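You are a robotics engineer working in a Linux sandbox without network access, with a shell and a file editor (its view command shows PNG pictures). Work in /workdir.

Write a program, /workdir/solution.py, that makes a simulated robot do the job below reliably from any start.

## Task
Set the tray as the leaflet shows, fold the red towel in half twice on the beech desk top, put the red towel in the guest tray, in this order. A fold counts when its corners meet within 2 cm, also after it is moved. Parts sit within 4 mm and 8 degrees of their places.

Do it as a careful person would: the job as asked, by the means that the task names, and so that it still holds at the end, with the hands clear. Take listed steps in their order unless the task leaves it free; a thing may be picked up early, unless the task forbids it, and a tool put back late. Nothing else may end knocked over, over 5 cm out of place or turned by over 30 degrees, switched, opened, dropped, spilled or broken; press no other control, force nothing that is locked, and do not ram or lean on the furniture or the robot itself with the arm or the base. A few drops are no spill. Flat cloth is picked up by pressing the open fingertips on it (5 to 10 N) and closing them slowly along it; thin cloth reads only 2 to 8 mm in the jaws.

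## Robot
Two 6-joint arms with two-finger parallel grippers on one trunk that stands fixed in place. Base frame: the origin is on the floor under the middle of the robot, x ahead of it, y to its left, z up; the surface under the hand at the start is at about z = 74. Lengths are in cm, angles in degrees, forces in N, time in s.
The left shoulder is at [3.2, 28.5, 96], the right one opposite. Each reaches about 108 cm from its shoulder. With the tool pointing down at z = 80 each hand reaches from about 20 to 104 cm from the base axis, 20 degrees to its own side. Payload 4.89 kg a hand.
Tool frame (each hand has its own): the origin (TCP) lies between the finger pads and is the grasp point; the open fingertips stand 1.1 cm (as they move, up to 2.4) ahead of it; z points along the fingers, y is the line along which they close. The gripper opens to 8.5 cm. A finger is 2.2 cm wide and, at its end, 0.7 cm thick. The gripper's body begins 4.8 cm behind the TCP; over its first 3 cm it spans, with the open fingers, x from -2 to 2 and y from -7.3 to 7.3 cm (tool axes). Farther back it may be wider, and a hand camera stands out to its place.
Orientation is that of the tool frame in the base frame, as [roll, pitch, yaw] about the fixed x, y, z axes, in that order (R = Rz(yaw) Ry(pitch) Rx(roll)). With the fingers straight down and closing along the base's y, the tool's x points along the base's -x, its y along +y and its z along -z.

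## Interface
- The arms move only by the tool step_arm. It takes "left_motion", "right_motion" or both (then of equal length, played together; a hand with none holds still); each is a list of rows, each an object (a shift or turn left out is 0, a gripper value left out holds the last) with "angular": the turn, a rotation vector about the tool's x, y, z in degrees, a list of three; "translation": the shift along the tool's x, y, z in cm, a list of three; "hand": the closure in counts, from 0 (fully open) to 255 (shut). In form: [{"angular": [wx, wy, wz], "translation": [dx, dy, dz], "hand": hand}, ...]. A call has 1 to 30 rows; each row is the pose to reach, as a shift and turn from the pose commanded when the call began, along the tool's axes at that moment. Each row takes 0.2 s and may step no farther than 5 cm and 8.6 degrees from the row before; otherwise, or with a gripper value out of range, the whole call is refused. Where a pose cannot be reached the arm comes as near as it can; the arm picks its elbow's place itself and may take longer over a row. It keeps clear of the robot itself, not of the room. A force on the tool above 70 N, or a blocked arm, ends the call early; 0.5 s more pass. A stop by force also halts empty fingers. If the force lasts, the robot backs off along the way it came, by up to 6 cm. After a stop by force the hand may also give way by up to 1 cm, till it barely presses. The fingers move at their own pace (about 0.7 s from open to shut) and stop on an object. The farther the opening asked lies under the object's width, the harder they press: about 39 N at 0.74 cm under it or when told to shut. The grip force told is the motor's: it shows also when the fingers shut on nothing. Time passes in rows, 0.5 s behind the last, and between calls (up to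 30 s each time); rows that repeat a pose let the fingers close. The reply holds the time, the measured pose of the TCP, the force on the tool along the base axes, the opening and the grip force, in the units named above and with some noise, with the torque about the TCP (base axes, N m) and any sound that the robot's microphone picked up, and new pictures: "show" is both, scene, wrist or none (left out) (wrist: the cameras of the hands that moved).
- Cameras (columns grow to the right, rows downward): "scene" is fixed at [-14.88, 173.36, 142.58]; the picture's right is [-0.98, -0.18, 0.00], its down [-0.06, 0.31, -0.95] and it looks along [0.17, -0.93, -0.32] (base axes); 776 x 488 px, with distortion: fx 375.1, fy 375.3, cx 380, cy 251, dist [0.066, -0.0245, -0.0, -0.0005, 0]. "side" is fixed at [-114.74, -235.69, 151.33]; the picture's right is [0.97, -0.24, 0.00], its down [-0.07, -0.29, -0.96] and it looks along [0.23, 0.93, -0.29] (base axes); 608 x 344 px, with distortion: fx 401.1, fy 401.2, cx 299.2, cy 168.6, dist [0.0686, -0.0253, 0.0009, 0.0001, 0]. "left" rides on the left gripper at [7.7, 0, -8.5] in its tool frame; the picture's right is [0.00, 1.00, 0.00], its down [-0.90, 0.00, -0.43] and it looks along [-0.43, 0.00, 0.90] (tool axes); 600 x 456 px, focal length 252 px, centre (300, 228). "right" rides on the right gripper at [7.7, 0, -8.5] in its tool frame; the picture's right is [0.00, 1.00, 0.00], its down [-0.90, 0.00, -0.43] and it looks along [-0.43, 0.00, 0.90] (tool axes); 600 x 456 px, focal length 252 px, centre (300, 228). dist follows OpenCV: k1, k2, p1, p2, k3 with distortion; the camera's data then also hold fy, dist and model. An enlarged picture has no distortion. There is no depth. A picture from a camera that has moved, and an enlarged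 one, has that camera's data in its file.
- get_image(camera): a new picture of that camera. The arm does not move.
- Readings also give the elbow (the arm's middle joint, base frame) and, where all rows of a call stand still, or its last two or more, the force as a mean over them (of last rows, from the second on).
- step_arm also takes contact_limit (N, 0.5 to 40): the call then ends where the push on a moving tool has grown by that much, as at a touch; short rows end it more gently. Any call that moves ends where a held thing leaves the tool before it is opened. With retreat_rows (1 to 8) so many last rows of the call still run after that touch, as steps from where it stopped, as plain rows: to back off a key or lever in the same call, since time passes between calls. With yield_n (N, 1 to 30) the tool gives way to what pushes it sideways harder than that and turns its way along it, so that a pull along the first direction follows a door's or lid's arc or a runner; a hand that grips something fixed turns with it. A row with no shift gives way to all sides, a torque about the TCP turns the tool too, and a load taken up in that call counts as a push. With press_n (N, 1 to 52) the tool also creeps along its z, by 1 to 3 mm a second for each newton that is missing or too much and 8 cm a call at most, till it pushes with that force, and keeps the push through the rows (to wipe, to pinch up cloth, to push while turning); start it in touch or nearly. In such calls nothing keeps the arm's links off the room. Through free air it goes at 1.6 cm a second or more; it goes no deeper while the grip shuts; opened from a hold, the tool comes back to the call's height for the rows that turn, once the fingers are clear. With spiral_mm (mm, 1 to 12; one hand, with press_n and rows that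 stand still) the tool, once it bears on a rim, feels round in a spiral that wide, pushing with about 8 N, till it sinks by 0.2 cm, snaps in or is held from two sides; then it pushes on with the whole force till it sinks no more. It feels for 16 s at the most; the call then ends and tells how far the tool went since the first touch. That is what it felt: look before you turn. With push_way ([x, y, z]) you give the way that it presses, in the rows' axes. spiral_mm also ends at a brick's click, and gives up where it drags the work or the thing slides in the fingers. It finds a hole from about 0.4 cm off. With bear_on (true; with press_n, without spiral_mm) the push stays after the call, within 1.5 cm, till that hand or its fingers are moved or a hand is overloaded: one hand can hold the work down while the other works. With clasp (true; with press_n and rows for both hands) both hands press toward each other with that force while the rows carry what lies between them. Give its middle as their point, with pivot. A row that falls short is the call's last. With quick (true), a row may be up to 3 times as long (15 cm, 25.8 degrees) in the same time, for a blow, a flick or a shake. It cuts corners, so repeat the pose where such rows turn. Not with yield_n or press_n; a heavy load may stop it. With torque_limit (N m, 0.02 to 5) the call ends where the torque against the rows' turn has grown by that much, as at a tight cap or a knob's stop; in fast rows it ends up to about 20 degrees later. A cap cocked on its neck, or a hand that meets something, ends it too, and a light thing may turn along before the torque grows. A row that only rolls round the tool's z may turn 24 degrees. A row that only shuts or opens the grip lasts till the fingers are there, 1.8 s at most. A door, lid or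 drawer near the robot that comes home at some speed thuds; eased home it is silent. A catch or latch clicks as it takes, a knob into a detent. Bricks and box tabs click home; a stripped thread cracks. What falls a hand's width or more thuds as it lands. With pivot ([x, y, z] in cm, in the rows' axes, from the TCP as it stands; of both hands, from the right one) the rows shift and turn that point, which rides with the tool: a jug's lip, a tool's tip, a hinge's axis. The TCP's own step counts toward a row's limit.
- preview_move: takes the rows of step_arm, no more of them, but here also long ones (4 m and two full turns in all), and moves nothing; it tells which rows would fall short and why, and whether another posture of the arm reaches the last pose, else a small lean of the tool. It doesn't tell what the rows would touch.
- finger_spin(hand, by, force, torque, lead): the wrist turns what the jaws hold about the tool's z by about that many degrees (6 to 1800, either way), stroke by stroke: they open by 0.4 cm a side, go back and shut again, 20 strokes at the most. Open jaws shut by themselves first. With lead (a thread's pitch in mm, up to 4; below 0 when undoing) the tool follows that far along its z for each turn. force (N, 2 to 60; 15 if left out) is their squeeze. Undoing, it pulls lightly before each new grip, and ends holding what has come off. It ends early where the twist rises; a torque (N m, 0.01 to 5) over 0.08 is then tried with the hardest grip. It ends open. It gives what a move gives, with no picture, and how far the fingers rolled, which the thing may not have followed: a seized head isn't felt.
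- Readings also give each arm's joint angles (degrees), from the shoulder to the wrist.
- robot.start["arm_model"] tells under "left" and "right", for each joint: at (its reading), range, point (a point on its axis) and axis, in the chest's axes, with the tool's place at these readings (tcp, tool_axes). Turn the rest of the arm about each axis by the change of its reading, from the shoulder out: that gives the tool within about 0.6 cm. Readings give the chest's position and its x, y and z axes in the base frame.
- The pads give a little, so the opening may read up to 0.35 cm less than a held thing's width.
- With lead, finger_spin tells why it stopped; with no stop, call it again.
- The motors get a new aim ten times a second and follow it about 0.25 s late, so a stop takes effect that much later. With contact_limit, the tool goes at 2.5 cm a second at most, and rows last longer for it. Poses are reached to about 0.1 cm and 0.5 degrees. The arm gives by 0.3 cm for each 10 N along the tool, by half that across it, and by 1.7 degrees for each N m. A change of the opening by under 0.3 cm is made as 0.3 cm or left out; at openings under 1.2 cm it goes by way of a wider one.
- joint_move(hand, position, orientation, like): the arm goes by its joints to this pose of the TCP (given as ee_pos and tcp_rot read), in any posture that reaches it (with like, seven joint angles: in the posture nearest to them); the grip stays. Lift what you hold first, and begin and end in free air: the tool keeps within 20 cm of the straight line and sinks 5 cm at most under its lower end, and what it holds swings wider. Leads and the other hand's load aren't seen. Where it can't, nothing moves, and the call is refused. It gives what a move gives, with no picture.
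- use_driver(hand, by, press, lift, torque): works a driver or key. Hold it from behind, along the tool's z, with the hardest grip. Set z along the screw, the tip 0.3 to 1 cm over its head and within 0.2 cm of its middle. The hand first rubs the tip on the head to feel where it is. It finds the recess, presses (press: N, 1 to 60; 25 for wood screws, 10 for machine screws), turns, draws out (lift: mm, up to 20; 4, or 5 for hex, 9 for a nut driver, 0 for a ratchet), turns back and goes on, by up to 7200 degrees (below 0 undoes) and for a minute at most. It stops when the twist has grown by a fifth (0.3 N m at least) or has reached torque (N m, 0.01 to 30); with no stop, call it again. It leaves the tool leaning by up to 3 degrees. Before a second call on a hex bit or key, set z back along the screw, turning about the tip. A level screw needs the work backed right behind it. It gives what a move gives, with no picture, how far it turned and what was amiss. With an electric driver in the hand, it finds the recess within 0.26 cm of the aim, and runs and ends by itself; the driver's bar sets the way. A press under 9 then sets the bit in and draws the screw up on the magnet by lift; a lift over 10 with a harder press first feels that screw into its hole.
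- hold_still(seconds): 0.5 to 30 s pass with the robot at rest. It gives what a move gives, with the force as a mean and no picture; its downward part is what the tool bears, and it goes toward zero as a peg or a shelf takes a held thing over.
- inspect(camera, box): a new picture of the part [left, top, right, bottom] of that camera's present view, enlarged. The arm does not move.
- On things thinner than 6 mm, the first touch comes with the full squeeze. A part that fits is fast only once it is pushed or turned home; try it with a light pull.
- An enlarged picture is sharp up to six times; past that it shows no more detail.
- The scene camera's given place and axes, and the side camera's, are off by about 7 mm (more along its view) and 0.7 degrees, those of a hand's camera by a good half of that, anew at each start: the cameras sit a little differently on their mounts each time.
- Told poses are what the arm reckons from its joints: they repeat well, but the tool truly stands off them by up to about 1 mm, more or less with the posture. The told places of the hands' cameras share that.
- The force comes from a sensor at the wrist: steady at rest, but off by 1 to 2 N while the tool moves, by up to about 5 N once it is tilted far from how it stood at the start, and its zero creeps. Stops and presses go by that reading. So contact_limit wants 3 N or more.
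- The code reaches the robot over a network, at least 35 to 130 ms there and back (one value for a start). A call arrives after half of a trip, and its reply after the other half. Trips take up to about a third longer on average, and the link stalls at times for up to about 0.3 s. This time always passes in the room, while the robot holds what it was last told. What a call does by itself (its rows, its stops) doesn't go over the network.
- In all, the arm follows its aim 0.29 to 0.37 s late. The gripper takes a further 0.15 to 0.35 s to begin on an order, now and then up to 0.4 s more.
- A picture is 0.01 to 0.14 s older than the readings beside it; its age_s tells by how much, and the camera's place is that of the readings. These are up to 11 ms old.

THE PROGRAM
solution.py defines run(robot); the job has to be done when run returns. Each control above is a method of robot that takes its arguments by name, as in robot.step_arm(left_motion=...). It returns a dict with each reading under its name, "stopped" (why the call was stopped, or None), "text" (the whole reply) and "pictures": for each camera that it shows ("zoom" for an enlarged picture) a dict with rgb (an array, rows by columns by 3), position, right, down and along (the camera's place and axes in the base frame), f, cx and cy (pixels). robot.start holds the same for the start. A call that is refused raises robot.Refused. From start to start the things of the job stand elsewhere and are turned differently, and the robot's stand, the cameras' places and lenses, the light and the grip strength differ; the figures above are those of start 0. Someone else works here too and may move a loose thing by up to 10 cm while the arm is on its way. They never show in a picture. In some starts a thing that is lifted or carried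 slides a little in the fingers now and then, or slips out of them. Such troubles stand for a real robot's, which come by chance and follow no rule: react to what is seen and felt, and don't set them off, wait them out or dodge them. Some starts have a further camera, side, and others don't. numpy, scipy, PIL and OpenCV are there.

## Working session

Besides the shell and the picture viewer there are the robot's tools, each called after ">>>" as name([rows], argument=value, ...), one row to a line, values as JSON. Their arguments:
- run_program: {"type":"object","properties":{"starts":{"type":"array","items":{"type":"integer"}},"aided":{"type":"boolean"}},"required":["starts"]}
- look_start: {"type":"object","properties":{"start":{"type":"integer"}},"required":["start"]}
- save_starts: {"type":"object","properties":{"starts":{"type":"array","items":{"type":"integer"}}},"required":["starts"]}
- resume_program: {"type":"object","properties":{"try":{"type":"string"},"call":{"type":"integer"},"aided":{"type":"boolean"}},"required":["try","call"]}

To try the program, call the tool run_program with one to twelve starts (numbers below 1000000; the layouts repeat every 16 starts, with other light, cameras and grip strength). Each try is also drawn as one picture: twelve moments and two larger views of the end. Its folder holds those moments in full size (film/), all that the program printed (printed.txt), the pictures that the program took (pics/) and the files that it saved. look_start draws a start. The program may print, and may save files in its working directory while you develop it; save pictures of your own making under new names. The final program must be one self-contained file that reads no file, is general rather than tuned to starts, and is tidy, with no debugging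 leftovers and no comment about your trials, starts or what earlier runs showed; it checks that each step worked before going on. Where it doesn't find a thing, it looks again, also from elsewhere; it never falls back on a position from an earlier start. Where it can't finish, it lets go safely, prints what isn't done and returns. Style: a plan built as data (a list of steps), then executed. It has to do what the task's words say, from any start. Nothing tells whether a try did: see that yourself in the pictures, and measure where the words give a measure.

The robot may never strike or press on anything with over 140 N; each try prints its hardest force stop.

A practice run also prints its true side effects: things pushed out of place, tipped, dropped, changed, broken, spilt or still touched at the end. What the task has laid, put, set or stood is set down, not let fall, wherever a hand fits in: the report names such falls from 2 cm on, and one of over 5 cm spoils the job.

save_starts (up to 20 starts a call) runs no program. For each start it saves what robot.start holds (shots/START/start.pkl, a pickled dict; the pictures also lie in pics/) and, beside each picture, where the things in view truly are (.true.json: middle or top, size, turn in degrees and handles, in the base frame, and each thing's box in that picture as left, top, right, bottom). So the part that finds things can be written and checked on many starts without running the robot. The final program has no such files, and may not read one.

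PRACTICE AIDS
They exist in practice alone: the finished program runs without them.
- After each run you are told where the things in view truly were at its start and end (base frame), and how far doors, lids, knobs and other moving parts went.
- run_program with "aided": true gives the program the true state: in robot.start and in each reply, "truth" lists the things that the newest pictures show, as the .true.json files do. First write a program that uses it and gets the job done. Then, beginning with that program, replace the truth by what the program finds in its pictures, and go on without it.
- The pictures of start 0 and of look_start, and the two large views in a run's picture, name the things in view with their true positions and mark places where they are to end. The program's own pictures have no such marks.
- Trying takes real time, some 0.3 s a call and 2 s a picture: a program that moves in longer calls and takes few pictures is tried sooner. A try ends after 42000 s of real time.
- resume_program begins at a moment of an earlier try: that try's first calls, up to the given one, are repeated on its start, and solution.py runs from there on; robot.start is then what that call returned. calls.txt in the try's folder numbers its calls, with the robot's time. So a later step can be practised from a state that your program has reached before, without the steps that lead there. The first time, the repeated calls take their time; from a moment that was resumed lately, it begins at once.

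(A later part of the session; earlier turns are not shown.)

>>> run_program(starts=[100,101,102,103,104,105,106,107,108,109,110,111], aided=true)

```text
start 100: the program ran to its end; ended at 402 s after 166 calls; force stops 0; side effects: none; picture: runs/055_start100/film.png
truly, at the start (base frame, cm): clay cup middle [89.7, -16.5, 77.6], turned 9.0 degrees; tea strainer middle [76.1, -21.7, 76.4], turned -131.0 degrees; clay lid middle [64.5, -9.7, 75.5], turned 168.0 degrees; sugar pot middle [78.2, -13.1, 76.8], turned -149.0 degrees; red towel middle [78.2, 17.2, 75.7], its own corners [[71.7, 15.4, 74.1], [76.5, 7.5, 74.1], [88.8, 26.4, 74.1], [73.6, 33.5, 74.1]], 36% lying open; beech desk top top [87.8, -6.0, 74.0], turned -90.0 degrees; guest tray top [74.0, -40.5, 74.5], turned -90.0 degrees; guest tray middle [79.6, -40.5, 75.0], turned -90.0 degrees
truly, at the end (base frame, cm): clay cup middle [92.2, -45.0, 78.1], turned 11.0 degrees; tea strainer middle [92.1, -44.9, 80.1], turned -151.0 degrees; clay lid middle [92.2, -44.9, 83.4], turned 168.0 degrees; sugar pot middle [92.1, -35.5, 77.3], turned -145.0 degrees; red towel middle [73.2, -41.8, 75.5], its own corners [[64.1, -35.3, 75.3], [64.0, -35.0, 74.6], [64.6, -34.6, 74.7], [64.5, -35.2, 74.9]], 24% lying open; beech desk top top [87.8, -6.0, 74.0], turned -90.0 degrees; guest tray top [74.0, -40.5, 74.5], turned -90.0 degrees; guest tray middle [79.6, -40.5, 75.0], turned -90.0 degrees
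once more: the clay cup is not where it was

start 101: the program ran to its end; ended at 711 s after 274 calls; force stops 0; side effects: none; picture: runs/055_start101/film.png
truly, at the start (base frame, cm): clay cup middle [84.5, -23.9, 77.6], turned -34.0 degrees; tea strainer middle [74.6, -9.5, 76.4], turned -85.0 degrees; clay lid middle [71.9, -18.8, 75.5], turned 94.0 degrees; sugar pot middle [83.0, -13.6, 76.8], turned 22.0 degrees; red towel middle [81.9, 25.1, 75.9], its own corners [[73.5, 22.8, 74.1], [80.5, 15.5, 74.1], [90.8, 37.2, 74.1], [75.0, 34.7, 75.5]], 31% lying open; beech desk top top [87.8, -6.0, 74.0], turned -90.0 degrees; guest tray top [74.0, -40.5, 74.5], turned -90.0 degrees; guest tray middle [79.6, -40.5, 75.0], turned -90.0 degrees
truly, at the end (base frame, cm): clay cup middle [92.2, -45.0, 78.1], turned -28.0 degrees; tea strainer middle [92.1, -45.1, 80.1], turned -81.0 degrees; clay lid middle [92.1, -45.2, 83.4], turned 93.0 degrees; sugar pot middle [92.1, -35.5, 77.3], turned 26.0 degrees; red towel middle [73.4, -41.8, 75.2], its own corners [[65.1, -33.4, 75.3], [63.7, -36.6, 74.9], [63.9, -35.6, 75.6], [64.2, -35.1, 74.6]], 26% lying open; beech desk top top [87.8, -6.0, 74.0], turned -90.0 degrees; guest tray top [74.0, -40.5, 74.5], turned -90.0 degrees; guest tray middle [79.6, -40.5, 75.0], turned -90.0 degrees
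setback in 'spread the towel out': the towel does not lie as it should

start 102: the program ran to its end; ended at 391 s after 164 calls; force stops 0; side effects: none; picture: runs/055_start102/film.png
truly, at the start (base frame, cm): clay cup middle [89.5, -15.3, 77.6], turned 175.0 degrees; tea strainer middle [89.2, -4.9, 76.4], turned 32.0 degrees; clay lid middle [69.2, -18.0, 75.5], turned -125.0 degrees; sugar pot middle [79.1, -23.5, 76.8], turned -153.0 degrees; red towel middle [81.5, 23.8, 75.7], its own corners [[74.1, 16.3, 74.1], [84.9, 15.6, 74.1], [86.3, 40.2, 74.1], [69.9, 29.2, 74.1]], 37% lying open; beech desk top top [92.8, -6.0, 74.0], turned -90.0 degrees; guest tray top [79.0, -40.5, 74.5], turned -90.0 degrees; guest tray middle [84.6, -40.5, 75.0], turned -90.0 degrees
truly, at the end (base frame, cm): clay cup middle [97.1, -45.0, 78.1], turned -150.0 degrees; tea strainer middle [97.1, -45.0, 80.1], turned 32.0 degrees; clay lid middle [97.2, -45.1, 83.4], turned -125.0 degrees; sugar pot middle [97.0, -35.5, 77.3], turned -147.0 degrees; red towel middle [78.5, -41.9, 75.0], its own corners [[68.9, -35.3, 75.6], [69.3, -35.5, 74.6], [70.0, -34.3, 75.2], [68.7, -35.6, 74.6]], 26% lying open; beech desk top top [92.8, -6.0, 74.0], turned -90.0 degrees; guest tray top [79.0, -40.5, 74.5], turned -90.0 degrees; guest tray middle [84.6, -40.5, 75.0], turned -90.0 degrees

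start 103: the program ran to its end; ended at 441 s after 180 calls; force stops 0; side effects: none; picture: runs/055_start103/film.png
truly, at the start (base frame, cm): clay cup middle [77.9, -9.0, 77.6], turned 172.0 degrees; tea strainer middle [74.5, 1.8, 76.4], turned -169.0 degrees; clay lid middle [67.6, -20.4, 75.5], turned 95.0 degrees; sugar pot middle [86.2, -10.3, 76.8], turned 37.0 degrees; red towel middle [77.7, 31.7, 75.9], its own corners [[68.5, 29.3, 74.4], [75.3, 21.2, 74.1], [89.0, 43.5, 74.1], [72.0, 47.5, 74.1]], 37% lying open; beech desk top top [87.8, -1.0, 74.0], turned -90.0 degrees; guest tray top [74.0, -35.5, 74.5], turned -90.0 degrees; guest tray middle [79.6, -35.5, 75.0], turned -90.0 degrees
truly, at the end (base frame, cm): clay cup middle [92.2, -40.0, 78.1], turned 148.0 degrees; tea strainer middle [92.1, -40.1, 80.1], turned -169.0 degrees; clay lid middle [92.1, -40.2, 83.4], turned 94.0 degrees; sugar pot middle [92.0, -30.4, 77.3], turned 42.0 degrees; red towel middle [73.5, -37.0, 74.9], its own corners [[64.1, -30.4, 75.5], [64.4, -29.9, 74.6], [64.5, -29.8, 75.0], [64.5, -30.3, 75.1]], 27% lying open; beech desk top top [87.8, -1.0, 74.0], turned -90.0 degrees; guest tray top [74.0, -35.5, 74.5], turned -90.0 degrees; guest tray middle [79.6, -35.5, 75.0], turned -90.0 degrees
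setback in 'spread the towel out': the towel is not in the left hand

start 104: the program ran to its end; ended at 592 s after 237 calls; force stops 0; side effects: none; picture: runs/055_start104/film.png
truly, at the start (base frame, cm): clay cup middle [91.0, -14.1, 77.6], turned 164.0 degrees; tea strainer middle [88.6, -4.6, 76.4], turned 30.0 degrees; clay lid middle [71.3, -16.0, 75.5], turned 136.0 degrees; sugar pot middle [73.3, 1.9, 76.8], turned 103.0 degrees; red towel middle [74.4, 28.1, 75.7], its own corners [[67.5, 28.3, 74.1], [70.7, 19.8, 74.1], [87.4, 37.3, 74.1], [75.8, 44.7, 74.1]], 36% lying open; beech desk top top [87.8, -1.0, 74.0], turned -90.0 degrees; guest tray top [74.0, -35.5, 74.5], turned -90.0 degrees; guest tray middle [79.6, -35.5, 75.0], turned -90.0 degrees
truly, at the end (base frame, cm): clay cup middle [91.9, -39.9, 78.1], turned -176.0 degrees; tea strainer middle [91.8, -39.9, 80.1], turned 29.0 degrees; clay lid middle [91.9, -39.9, 83.4], turned 135.0 degrees; sugar pot middle [91.9, -30.4, 77.3], turned 108.0 degrees; red towel middle [75.8, -38.6, 76.3], its own corners [[80.5, -47.5, 76.1], [64.3, -30.1, 75.9], [64.8, -29.2, 75.5], [78.2, -48.3, 76.4]], 25% lying open; beech desk top top [87.8, -1.0, 74.0], turned -90.0 degrees; guest tray top [73.8, -35.1, 74.5], turned -91.0 degrees; guest tray middle [79.4, -35.2, 75.0], turned -91.0 degrees
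setback in 'lay it in the tray': the jaws did not close on all layers of the towel
setback in 'lay it in the tray': the towel does not lie as it should
stopped instead of spreading again

start 105: the program ran to its end; ended at 399 s after 155 calls; force stops 0; side effects: none; picture: runs/055_start105/film.png
truly, at the start (base frame, cm): clay cup middle [91.6, -14.2, 77.6], turned 56.0 degrees; tea strainer middle [82.6, -15.1, 76.4], turned -84.0 degrees; clay lid middle [78.0, -4.6, 75.5], turned -129.0 degrees; sugar pot middle [77.2, -24.0, 76.8], turned -35.0 degrees; red towel middle [81.0, 28.9, 75.7], its own corners [[74.4, 28.2, 74.1], [77.7, 18.9, 74.1], [90.4, 40.5, 74.1], [75.4, 32.6, 74.9]], 30% lying open; beech desk top top [87.8, -6.0, 74.0], turned -90.0 degrees; guest tray top [74.0, -40.5, 74.5], turned -90.0 degrees; guest tray middle [79.6, -40.5, 75.0], turned -90.0 degrees
truly, at the end (base frame, cm): clay cup middle [92.1, -45.0, 78.1], turned 56.0 degrees; tea strainer middle [92.1, -45.0, 80.1], turned -81.0 degrees; clay lid middle [92.1, -45.0, 83.4], turned -125.0 degrees; sugar pot middle [92.1, -35.5, 77.3], turned -30.0 degrees; red towel middle [73.3, -42.2, 75.1], its own corners [[64.5, -35.4, 75.7], [64.2, -34.9, 74.6], [64.7, -34.5, 74.7], [64.6, -35.4, 74.9]], 25% lying open; beech desk top top [87.8, -6.0, 74.0], turned -90.0 degrees; guest tray top [74.0, -40.5, 74.5], turned -90.0 degrees; guest tray middle [79.6, -40.5, 75.0], turned -90.0 degrees

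start 106: the program ran to its end; ended at 430 s after 177 calls; force stops 0; side effects: none; picture: runs/055_start106/film.png
truly, at the start (base frame, cm): clay cup middle [79.5, -14.1, 77.6], turned -123.0 degrees; tea strainer middle [90.8, -11.8, 76.4], turned -154.0 degrees; clay lid middle [67.1, -9.8, 75.5], turned 21.0 degrees; sugar pot middle [75.7, -23.7, 76.8], turned 76.0 degrees; red towel middle [81.2, 21.5, 75.9], its own corners [[73.9, 20.5, 74.2], [78.0, 11.7, 74.1], [95.3, 33.3, 74.1], [76.5, 25.1, 74.6]], 32% lying open; beech desk top top [87.8, -6.0, 74.0], turned -90.0 degrees; guest tray top [74.0, -40.5, 74.5], turned -90.0 degrees; guest tray middle [79.6, -40.5, 75.0], turned -90.0 degrees
truly, at the end (base frame, cm): clay cup middle [92.0, -45.1, 78.1], turned -123.0 degrees; tea strainer middle [92.0, -45.2, 80.1], turned -151.0 degrees; clay lid middle [91.9, -45.3, 83.4], turned 15.0 degrees; sugar pot middle [92.0, -35.5, 77.3], turned 79.0 degrees; red towel middle [73.5, -42.0, 75.3], its own corners [[64.7, -35.2, 75.5], [64.2, -35.1, 74.6], [65.0, -34.6, 75.0], [64.8, -35.4, 75.0]], 25% lying open; beech desk top top [87.8, -6.0, 74.0], turned -90.0 degrees; guest tray top [74.0, -40.5, 74.5], turned -90.0 degrees; guest tray middle [79.6, -40.5, 75.0], turned -90.0 degrees

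start 107: the program ran to its end; ended at 572 s after 234 calls; force stops 0; side effects: none; picture: runs/055_start107/film.png
truly, at the start (base frame, cm): clay cup middle [89.7, -11.2, 77.6], turned -20.0 degrees; tea strainer middle [78.2, -8.1, 76.4], turned -60.0 degrees; clay lid middle [66.5, -16.9, 75.5], turned -71.0 degrees; sugar pot middle [65.6, -7.8, 76.8], turned 142.0 degrees; red towel middle [77.0, 30.9, 75.8], its own corners [[67.4, 29.2, 74.1], [77.1, 22.4, 74.1], [82.1, 42.1, 74.1], [67.9, 35.4, 75.8]], 29% lying open; beech desk top top [87.8, -1.0, 74.0], turned -90.0 degrees; guest tray top [74.0, -35.5, 74.5], turned -90.0 degrees; guest tray middle [79.6, -35.5, 75.0], turned -90.0 degrees
truly, at the end (base frame, cm): clay cup middle [92.1, -40.1, 78.1], turned -20.0 degrees; tea strainer middle [92.0, -40.1, 80.1], turned -124.0 degrees; clay lid middle [92.1, -40.2, 83.4], turned -34.0 degrees; sugar pot middle [92.1, -30.4, 77.3], turned 146.0 degrees; red towel middle [73.9, -36.5, 75.4], its own corners [[65.1, -28.4, 74.9], [65.8, -31.8, 75.1], [66.4, -28.4, 75.2], [65.5, -29.6, 75.4]], 25% lying open; beech desk top top [87.8, -1.0, 74.0], turned -90.0 degrees; guest tray top [74.0, -35.5, 74.5], turned -90.0 degrees; guest tray middle [79.6, -35.5, 75.0], turned -90.0 degrees
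once more: the right hand was stopped: stopped in row 8 (right hand): the held thing left the tool; the commanded pose is now the measured one

start 108: the program ran to its end; ended at 411 s after 170 calls; force stops 0; side effects: none; picture: runs/055_start108/film.png
truly, at the start (base frame, cm): clay cup middle [82.0, -17.1, 77.6], turned -37.0 degrees; tea strainer middle [90.6, -7.4, 76.4], turned -94.0 degrees; clay lid middle [72.0, -10.8, 75.5], turned 74.0 degrees; sugar pot middle [64.0, -23.6, 76.8], turned -155.0 degrees; red towel middle [78.2, 21.3, 76.1], its own corners [[72.0, 18.8, 74.1], [78.0, 11.3, 74.1], [82.8, 35.0, 74.1], [69.2, 23.8, 74.1]], 29% lying open; beech desk top top [87.8, -6.0, 74.0], turned -90.0 degrees; guest tray top [74.0, -40.5, 74.5], turned -90.0 degrees; guest tray middle [79.6, -40.5, 75.0], turned -90.0 degrees
truly, at the end (base frame, cm): clay cup middle [92.1, -44.9, 78.1], turned -37.0 degrees; tea strainer middle [92.1, -44.8, 80.1], turned -94.0 degrees; clay lid middle [92.2, -44.7, 83.4], turned 74.0 degrees; sugar pot middle [92.1, -35.4, 77.3], turned -148.0 degrees; red towel middle [73.2, -41.7, 75.2], its own corners [[63.8, -34.5, 74.6], [63.8, -35.7, 75.6], [65.0, -34.1, 75.4], [64.0, -34.7, 75.3]], 25% lying open; beech desk top top [87.8, -6.0, 74.0], turned -90.0 degrees; guest tray top [74.0, -40.4, 74.5], turned -90.0 degrees; guest tray middle [79.6, -40.5, 75.0], turned -90.0 degrees

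start 109: the program ran to its end; ended at 506 s after 197 calls; force stops 0; side effects: none; picture: runs/055_start109/film.png
truly, at the start (base frame, cm): clay cup middle [84.1, -1.3, 77.6], turned 124.0 degrees; tea strainer middle [72.6, 2.6, 76.4], turned -61.0 degrees; clay lid middle [72.5, -18.4, 75.5], turned 6.0 degrees; sugar pot middle [83.2, -11.5, 76.8], turned 102.0 degrees; red towel middle [77.0, 26.1, 75.9], its own corners [[69.7, 25.3, 74.3], [73.7, 16.1, 74.1], [89.7, 36.4, 74.1], [72.5, 31.1, 74.7]], 31% lying open; beech desk top top [87.8, -1.0, 74.0], turned -90.0 degrees; guest tray top [74.0, -35.5, 74.5], turned -90.0 degrees; guest tray middle [79.6, -35.5, 75.0], turned -90.0 degrees
truly, at the end (base frame, cm): clay cup middle [92.1, -40.0, 78.1], turned 104.0 degrees; tea strainer middle [92.1, -40.0, 80.1], turned 2.0 degrees; clay lid middle [92.0, -40.0, 83.4], turned 5.0 degrees; sugar pot middle [92.0, -30.5, 77.3], turned 106.0 degrees; red towel middle [67.7, 6.7, 74.1], its own corners [[56.1, -1.4, 71.1], [81.0, -3.0, 74.1], [81.3, -3.2, 74.3], [54.8, -2.8, 72.1]], 49% lying open; beech desk top top [87.8, -1.0, 74.0], turned -90.0 degrees; guest tray top [74.0, -35.5, 74.5], turned -90.0 degrees
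once more: the right hand was stopped: stopped in row 4 (right hand): the held thing left the tool; the commanded pose is now the measured one
setback in 'spread the towel out': the towel is not in the left hand
setback in 'fold it in half': the towel does not lie as it should
stopped instead of spreading again

start 110: the program ran to its end; ended at 629 s after 261 calls; force stops 0; side effects: none; picture: runs/055_start110/film.png
truly, at the start (base frame, cm): clay cup middle [64.3, -3.0, 77.6], turned -98.0 degrees; tea strainer middle [69.6, -14.8, 76.4], turned -72.0 degrees; clay lid middle [80.1, -14.7, 75.5], turned 71.0 degrees; sugar pot middle [91.7, -22.8, 76.8], turned 68.0 degrees; red towel middle [79.4, 18.8, 76.2], its own corners [[73.5, 21.8, 74.1], [75.7, 12.5, 74.1], [92.3, 24.4, 74.1], [73.7, 23.8, 74.1]], 26% lying open; beech desk top top [87.8, -6.0, 74.0], turned -90.0 degrees; guest tray top [74.0, -40.5, 74.5], turned -90.0 degrees; guest tray middle [79.6, -40.5, 75.0], turned -90.0 degrees
truly, at the end (base frame, cm): clay cup middle [92.0, -45.0, 78.1], turned -99.0 degrees; tea strainer middle [92.0, -45.2, 80.1], turned -72.0 degrees; clay lid middle [92.0, -45.3, 83.4], turned 71.0 degrees; sugar pot middle [92.1, -35.5, 77.3], turned 73.0 degrees; red towel middle [73.2, -41.7, 75.1], its own corners [[64.0, -35.1, 75.0], [64.3, -34.4, 74.6], [64.4, -34.4, 75.0], [65.2, -34.5, 75.2]], 25% lying open; beech desk top top [87.8, -6.0, 74.0], turned -90.0 degrees; guest tray top [74.0, -40.5, 74.5], turned -90.0 degrees; guest tray middle [79.6, -40.5, 75.0], turned -90.0 degrees
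setback in 'fold it in half': the towel does not lie flat any more
setback in 'fold it in half': the towel does not lie flat any more

start 111: the program ran to its end; ended at 385 s after 162 calls; force stops 0; side effects: none; picture: runs/055_start111/film.png
truly, at the start (base frame, cm): clay cup middle [91.0, -3.0, 77.6], turned -171.0 degrees; tea strainer middle [77.9, -11.0, 76.4], turned -62.0 degrees; clay lid middle [81.6, 0.2, 75.5], turned 166.0 degrees; sugar pot middle [86.2, -14.9, 76.8], turned 110.0 degrees; red towel middle [87.2, 31.9, 75.6], its own corners [[81.0, 31.4, 74.8], [84.6, 22.3, 74.1], [100.3, 44.0, 74.1], [87.1, 48.8, 74.1]], 37% lying open; beech desk top top [92.8, 4.0, 74.0], turned -90.0 degrees; guest tray top [79.0, -30.5, 74.5], turned -90.0 degrees; guest tray middle [84.6, -30.5, 75.0], turned -90.0 degrees
truly, at the end (base frame, cm): clay cup middle [97.1, -35.0, 78.1], turned -169.0 degrees; tea strainer middle [97.1, -35.0, 80.1], turned -62.0 degrees; clay lid middle [97.1, -34.9, 83.4], turned 166.0 degrees; sugar pot middle [97.0, -25.5, 77.3], turned 115.0 degrees; red towel middle [78.1, -31.1, 75.0], its own corners [[68.7, -25.0, 75.5], [68.8, -25.0, 74.6], [69.1, -23.6, 74.6], [67.9, -25.5, 74.8]], 26% lying open; beech desk top top [92.8, 4.0, 74.0], turned -90.0 degrees; guest tray top [79.0, -30.5, 74.5], turned -90.0 degrees; guest tray middle [84.6, -30.5, 75.0], turned -90.0 degrees
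```

```bash
cd /workdir && ls && wc -l src/* && python dev/t45.py 055
```

```text
build.py
dev
mont.py
pics
runs
shots
solution.py
src
start0
truths.py
view
   27 src/a_head.py
  195 src/b_motion.py
  312 src/c_vision.py
  141 src/d_bench.py
  299 src/e_tray.py
  165 src/f_cloth.py
  661 src/g_towel.py
   74 src/h_plan.py
 1874 total
055_start100 o0 z0 0.7 0.0 0.1 0.1 | f1 A-B n(-0.7,-0.6,+0.4) f(-0.6,-0.6,+0.3)
      f2 1.7 An(+0.0,-0.3,+0.8) Bn(+0.0,+0.2,+0.2) Bf(-0.5,+0.4,-0.2) Af(+0.4,-0.1,-0.9)
      end 1.0 An(-0.2,-0.3,+0.4) Bn(+0.2,-0.2,+0.0) Bf(+0.3,+0.4,-0.2) Af(-0.3,+0.0,-0.3)
055_start101 o2 z0 0.6 0.0 0.4 0.0 | f1 A-B n(+0.3,-32.4,+0.7) f(+0.5,-32.0,-0.4)
      f2 3.3 An(+0.2,-0.5,+1.0) Bn(+1.2,-0.5,+0.2) Bf(-1.5,+1.0,-0.8) Af(+0.2,+0.0,-0.3)
      end 3.5 An(-0.3,-0.4,+0.5) Bn(-0.5,-1.4,-0.2) Bf(+0.9,+1.8,+0.2) Af(-0.0,+0.1,-0.5)
055_start102 o0 z0 0.0 0.4 0.3 0.0 | f1 A-B n(-1.4,+0.4,+0.2) f(-1.4,-0.3,+0.4)
      f2 1.8 An(-0.2,-0.4,+0.6) Bn(+0.5,-0.6,-0.4) Bf(-0.8,+0.6,+0.0) Af(+0.6,+0.2,-0.2)
      end 1.9 An(-0.3,-0.1,+0.6) Bn(-0.5,-0.4,-0.4) Bf(+0.8,+0.9,+0.2) Af(+0.1,-0.3,-0.4)
055_start103 o0 z0 0.2 0.0 0.6 0.0 | f1 A-B n(+1.8,-32.6,+0.3) f(+1.8,-31.8,-0.7)
      f2 1.3 An(+0.1,-0.5,+0.6) Bn(+0.2,+0.1,+0.0) Bf(-0.3,+0.2,-0.2) Af(-0.0,+0.2,-0.5)
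      end 1.1 An(-0.3,-0.3,+0.5) Bn(+0.1,-0.2,+0.0) Bf(+0.1,+0.3,-0.0) Af(+0.0,+0.2,-0.5)
055_start104 o1 z0 0.0 0.7 0.0 0.5 | f1 A-B n(+0.0,-32.4,-0.7) f(-0.3,-32.5,+0.3)
      f2 3.1 An(-0.1,-0.3,+1.5) Bn(-0.6,+0.5,+0.4) Bf(-0.4,+0.0,-0.4) Af(+1.0,-0.2,-1.4)
055_start105 o0 z0 0.6 0.0 0.7 0.0 | f1 A-B n(-0.8,-0.1,+0.3) f(-0.7,-0.5,+0.1)
      f2 1.7 An(+0.1,-0.1,+0.9) Bn(+0.2,-0.0,+0.2) Bf(-0.4,+0.3,-0.3) Af(+0.2,-0.1,-0.8)
      end 1.4 An(+0.0,-0.4,+0.7) Bn(+0.1,-0.4,-0.1) Bf(+0.2,+0.5,-0.3) Af(-0.3,+0.1,-0.4)
055_start106 o0 z0 0.3 0.0 1.0 0.4 | f1 A-B n(-0.9,-32.1,+0.4) f(-0.5,-29.7,-0.3)
      f2 2.0 An(-0.2,-0.2,+1.0) Bn(+0.2,+0.0,+0.2) Bf(-0.3,+0.5,-0.2) Af(+0.5,-0.3,-1.0)
      end 1.0 An(+0.0,-0.1,+0.5) Bn(+0.1,-0.3,-0.0) Bf(+0.3,+0.5,-0.0) Af(-0.5,-0.0,-0.4)
055_start107 o1 z0 0.0 0.3 1.0 0.0 | f1 A-B n(+0.8,-32.2,-0.4) f(+1.0,-32.3,-0.9)
      f2 2.8 An(+1.6,+0.4,+0.2) Bn(-1.2,+0.4,+0.4) Bf(+0.2,+0.0,+0.8) Af(-0.5,-0.8,-1.3)
      end 3.5 An(+0.1,-2.3,-0.1) Bn(+0.7,+1.1,+0.0) Bf(-0.2,-0.1,+0.2) Af(-0.6,+1.1,-0.2)
055_start108 o1 z0 0.0 0.6 0.4 0.4 | f1 A-B n(+0.9,-1.1,+0.2) f(+0.8,-0.4,+0.2)
      f2 1.8 An(+0.6,-0.4,+0.8) Bn(-0.6,+0.7,+0.1) Bf(-0.2,+0.0,+0.2) Af(+0.1,-0.3,-0.9)
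      end 2.0 An(-0.4,-1.0,+0.4) Bn(+0.8,+0.6,+0.2) Bf(-0.2,+0.0,+0.1) Af(-0.4,+0.2,-0.6)
055_start109 o3 z0 0.0 0.9 0.0 0.0 | f1 A-B n(-1.0,-32.5,-1.0) f(-0.6,-32.2,+0.0)
055_start110 o0 z0 0.0 0.0 0.2 1.0 | f1 A-B n(+0.4,-31.3,+0.0) f(-0.1,-30.4,+0.7)
      f2 1.9 An(+0.2,-0.7,+0.3) Bn(-0.3,+0.7,+0.6) Bf(-0.3,-0.1,+0.2) Af(+0.4,+0.2,-1.1)
      end 1.4 An(-0.5,-0.5,+0.0) Bn(+0.7,+0.1,+0.2) Bf(-0.1,+0.2,+0.0) Af(-0.2,+0.2,-0.4)
055_start111 o0 z0 0.1 0.2 0.0 0.4 | f1 A-B n(-1.2,+1.1,+0.1) f(-1.4,+0.9,+0.6)
      f2 2.1 An(-0.0,-0.1,+0.6) Bn(+0.6,-0.8,+0.1) Bf(-0.9,+0.6,-0.3) Af(+0.5,+0.2,-0.4)
      end 2.3 An(+0.1,-0.2,+0.6) Bn(-0.7,-0.7,-0.1) Bf(+0.5,+1.2,-0.3) Af(+0.2,-0.2,-0.3)
```

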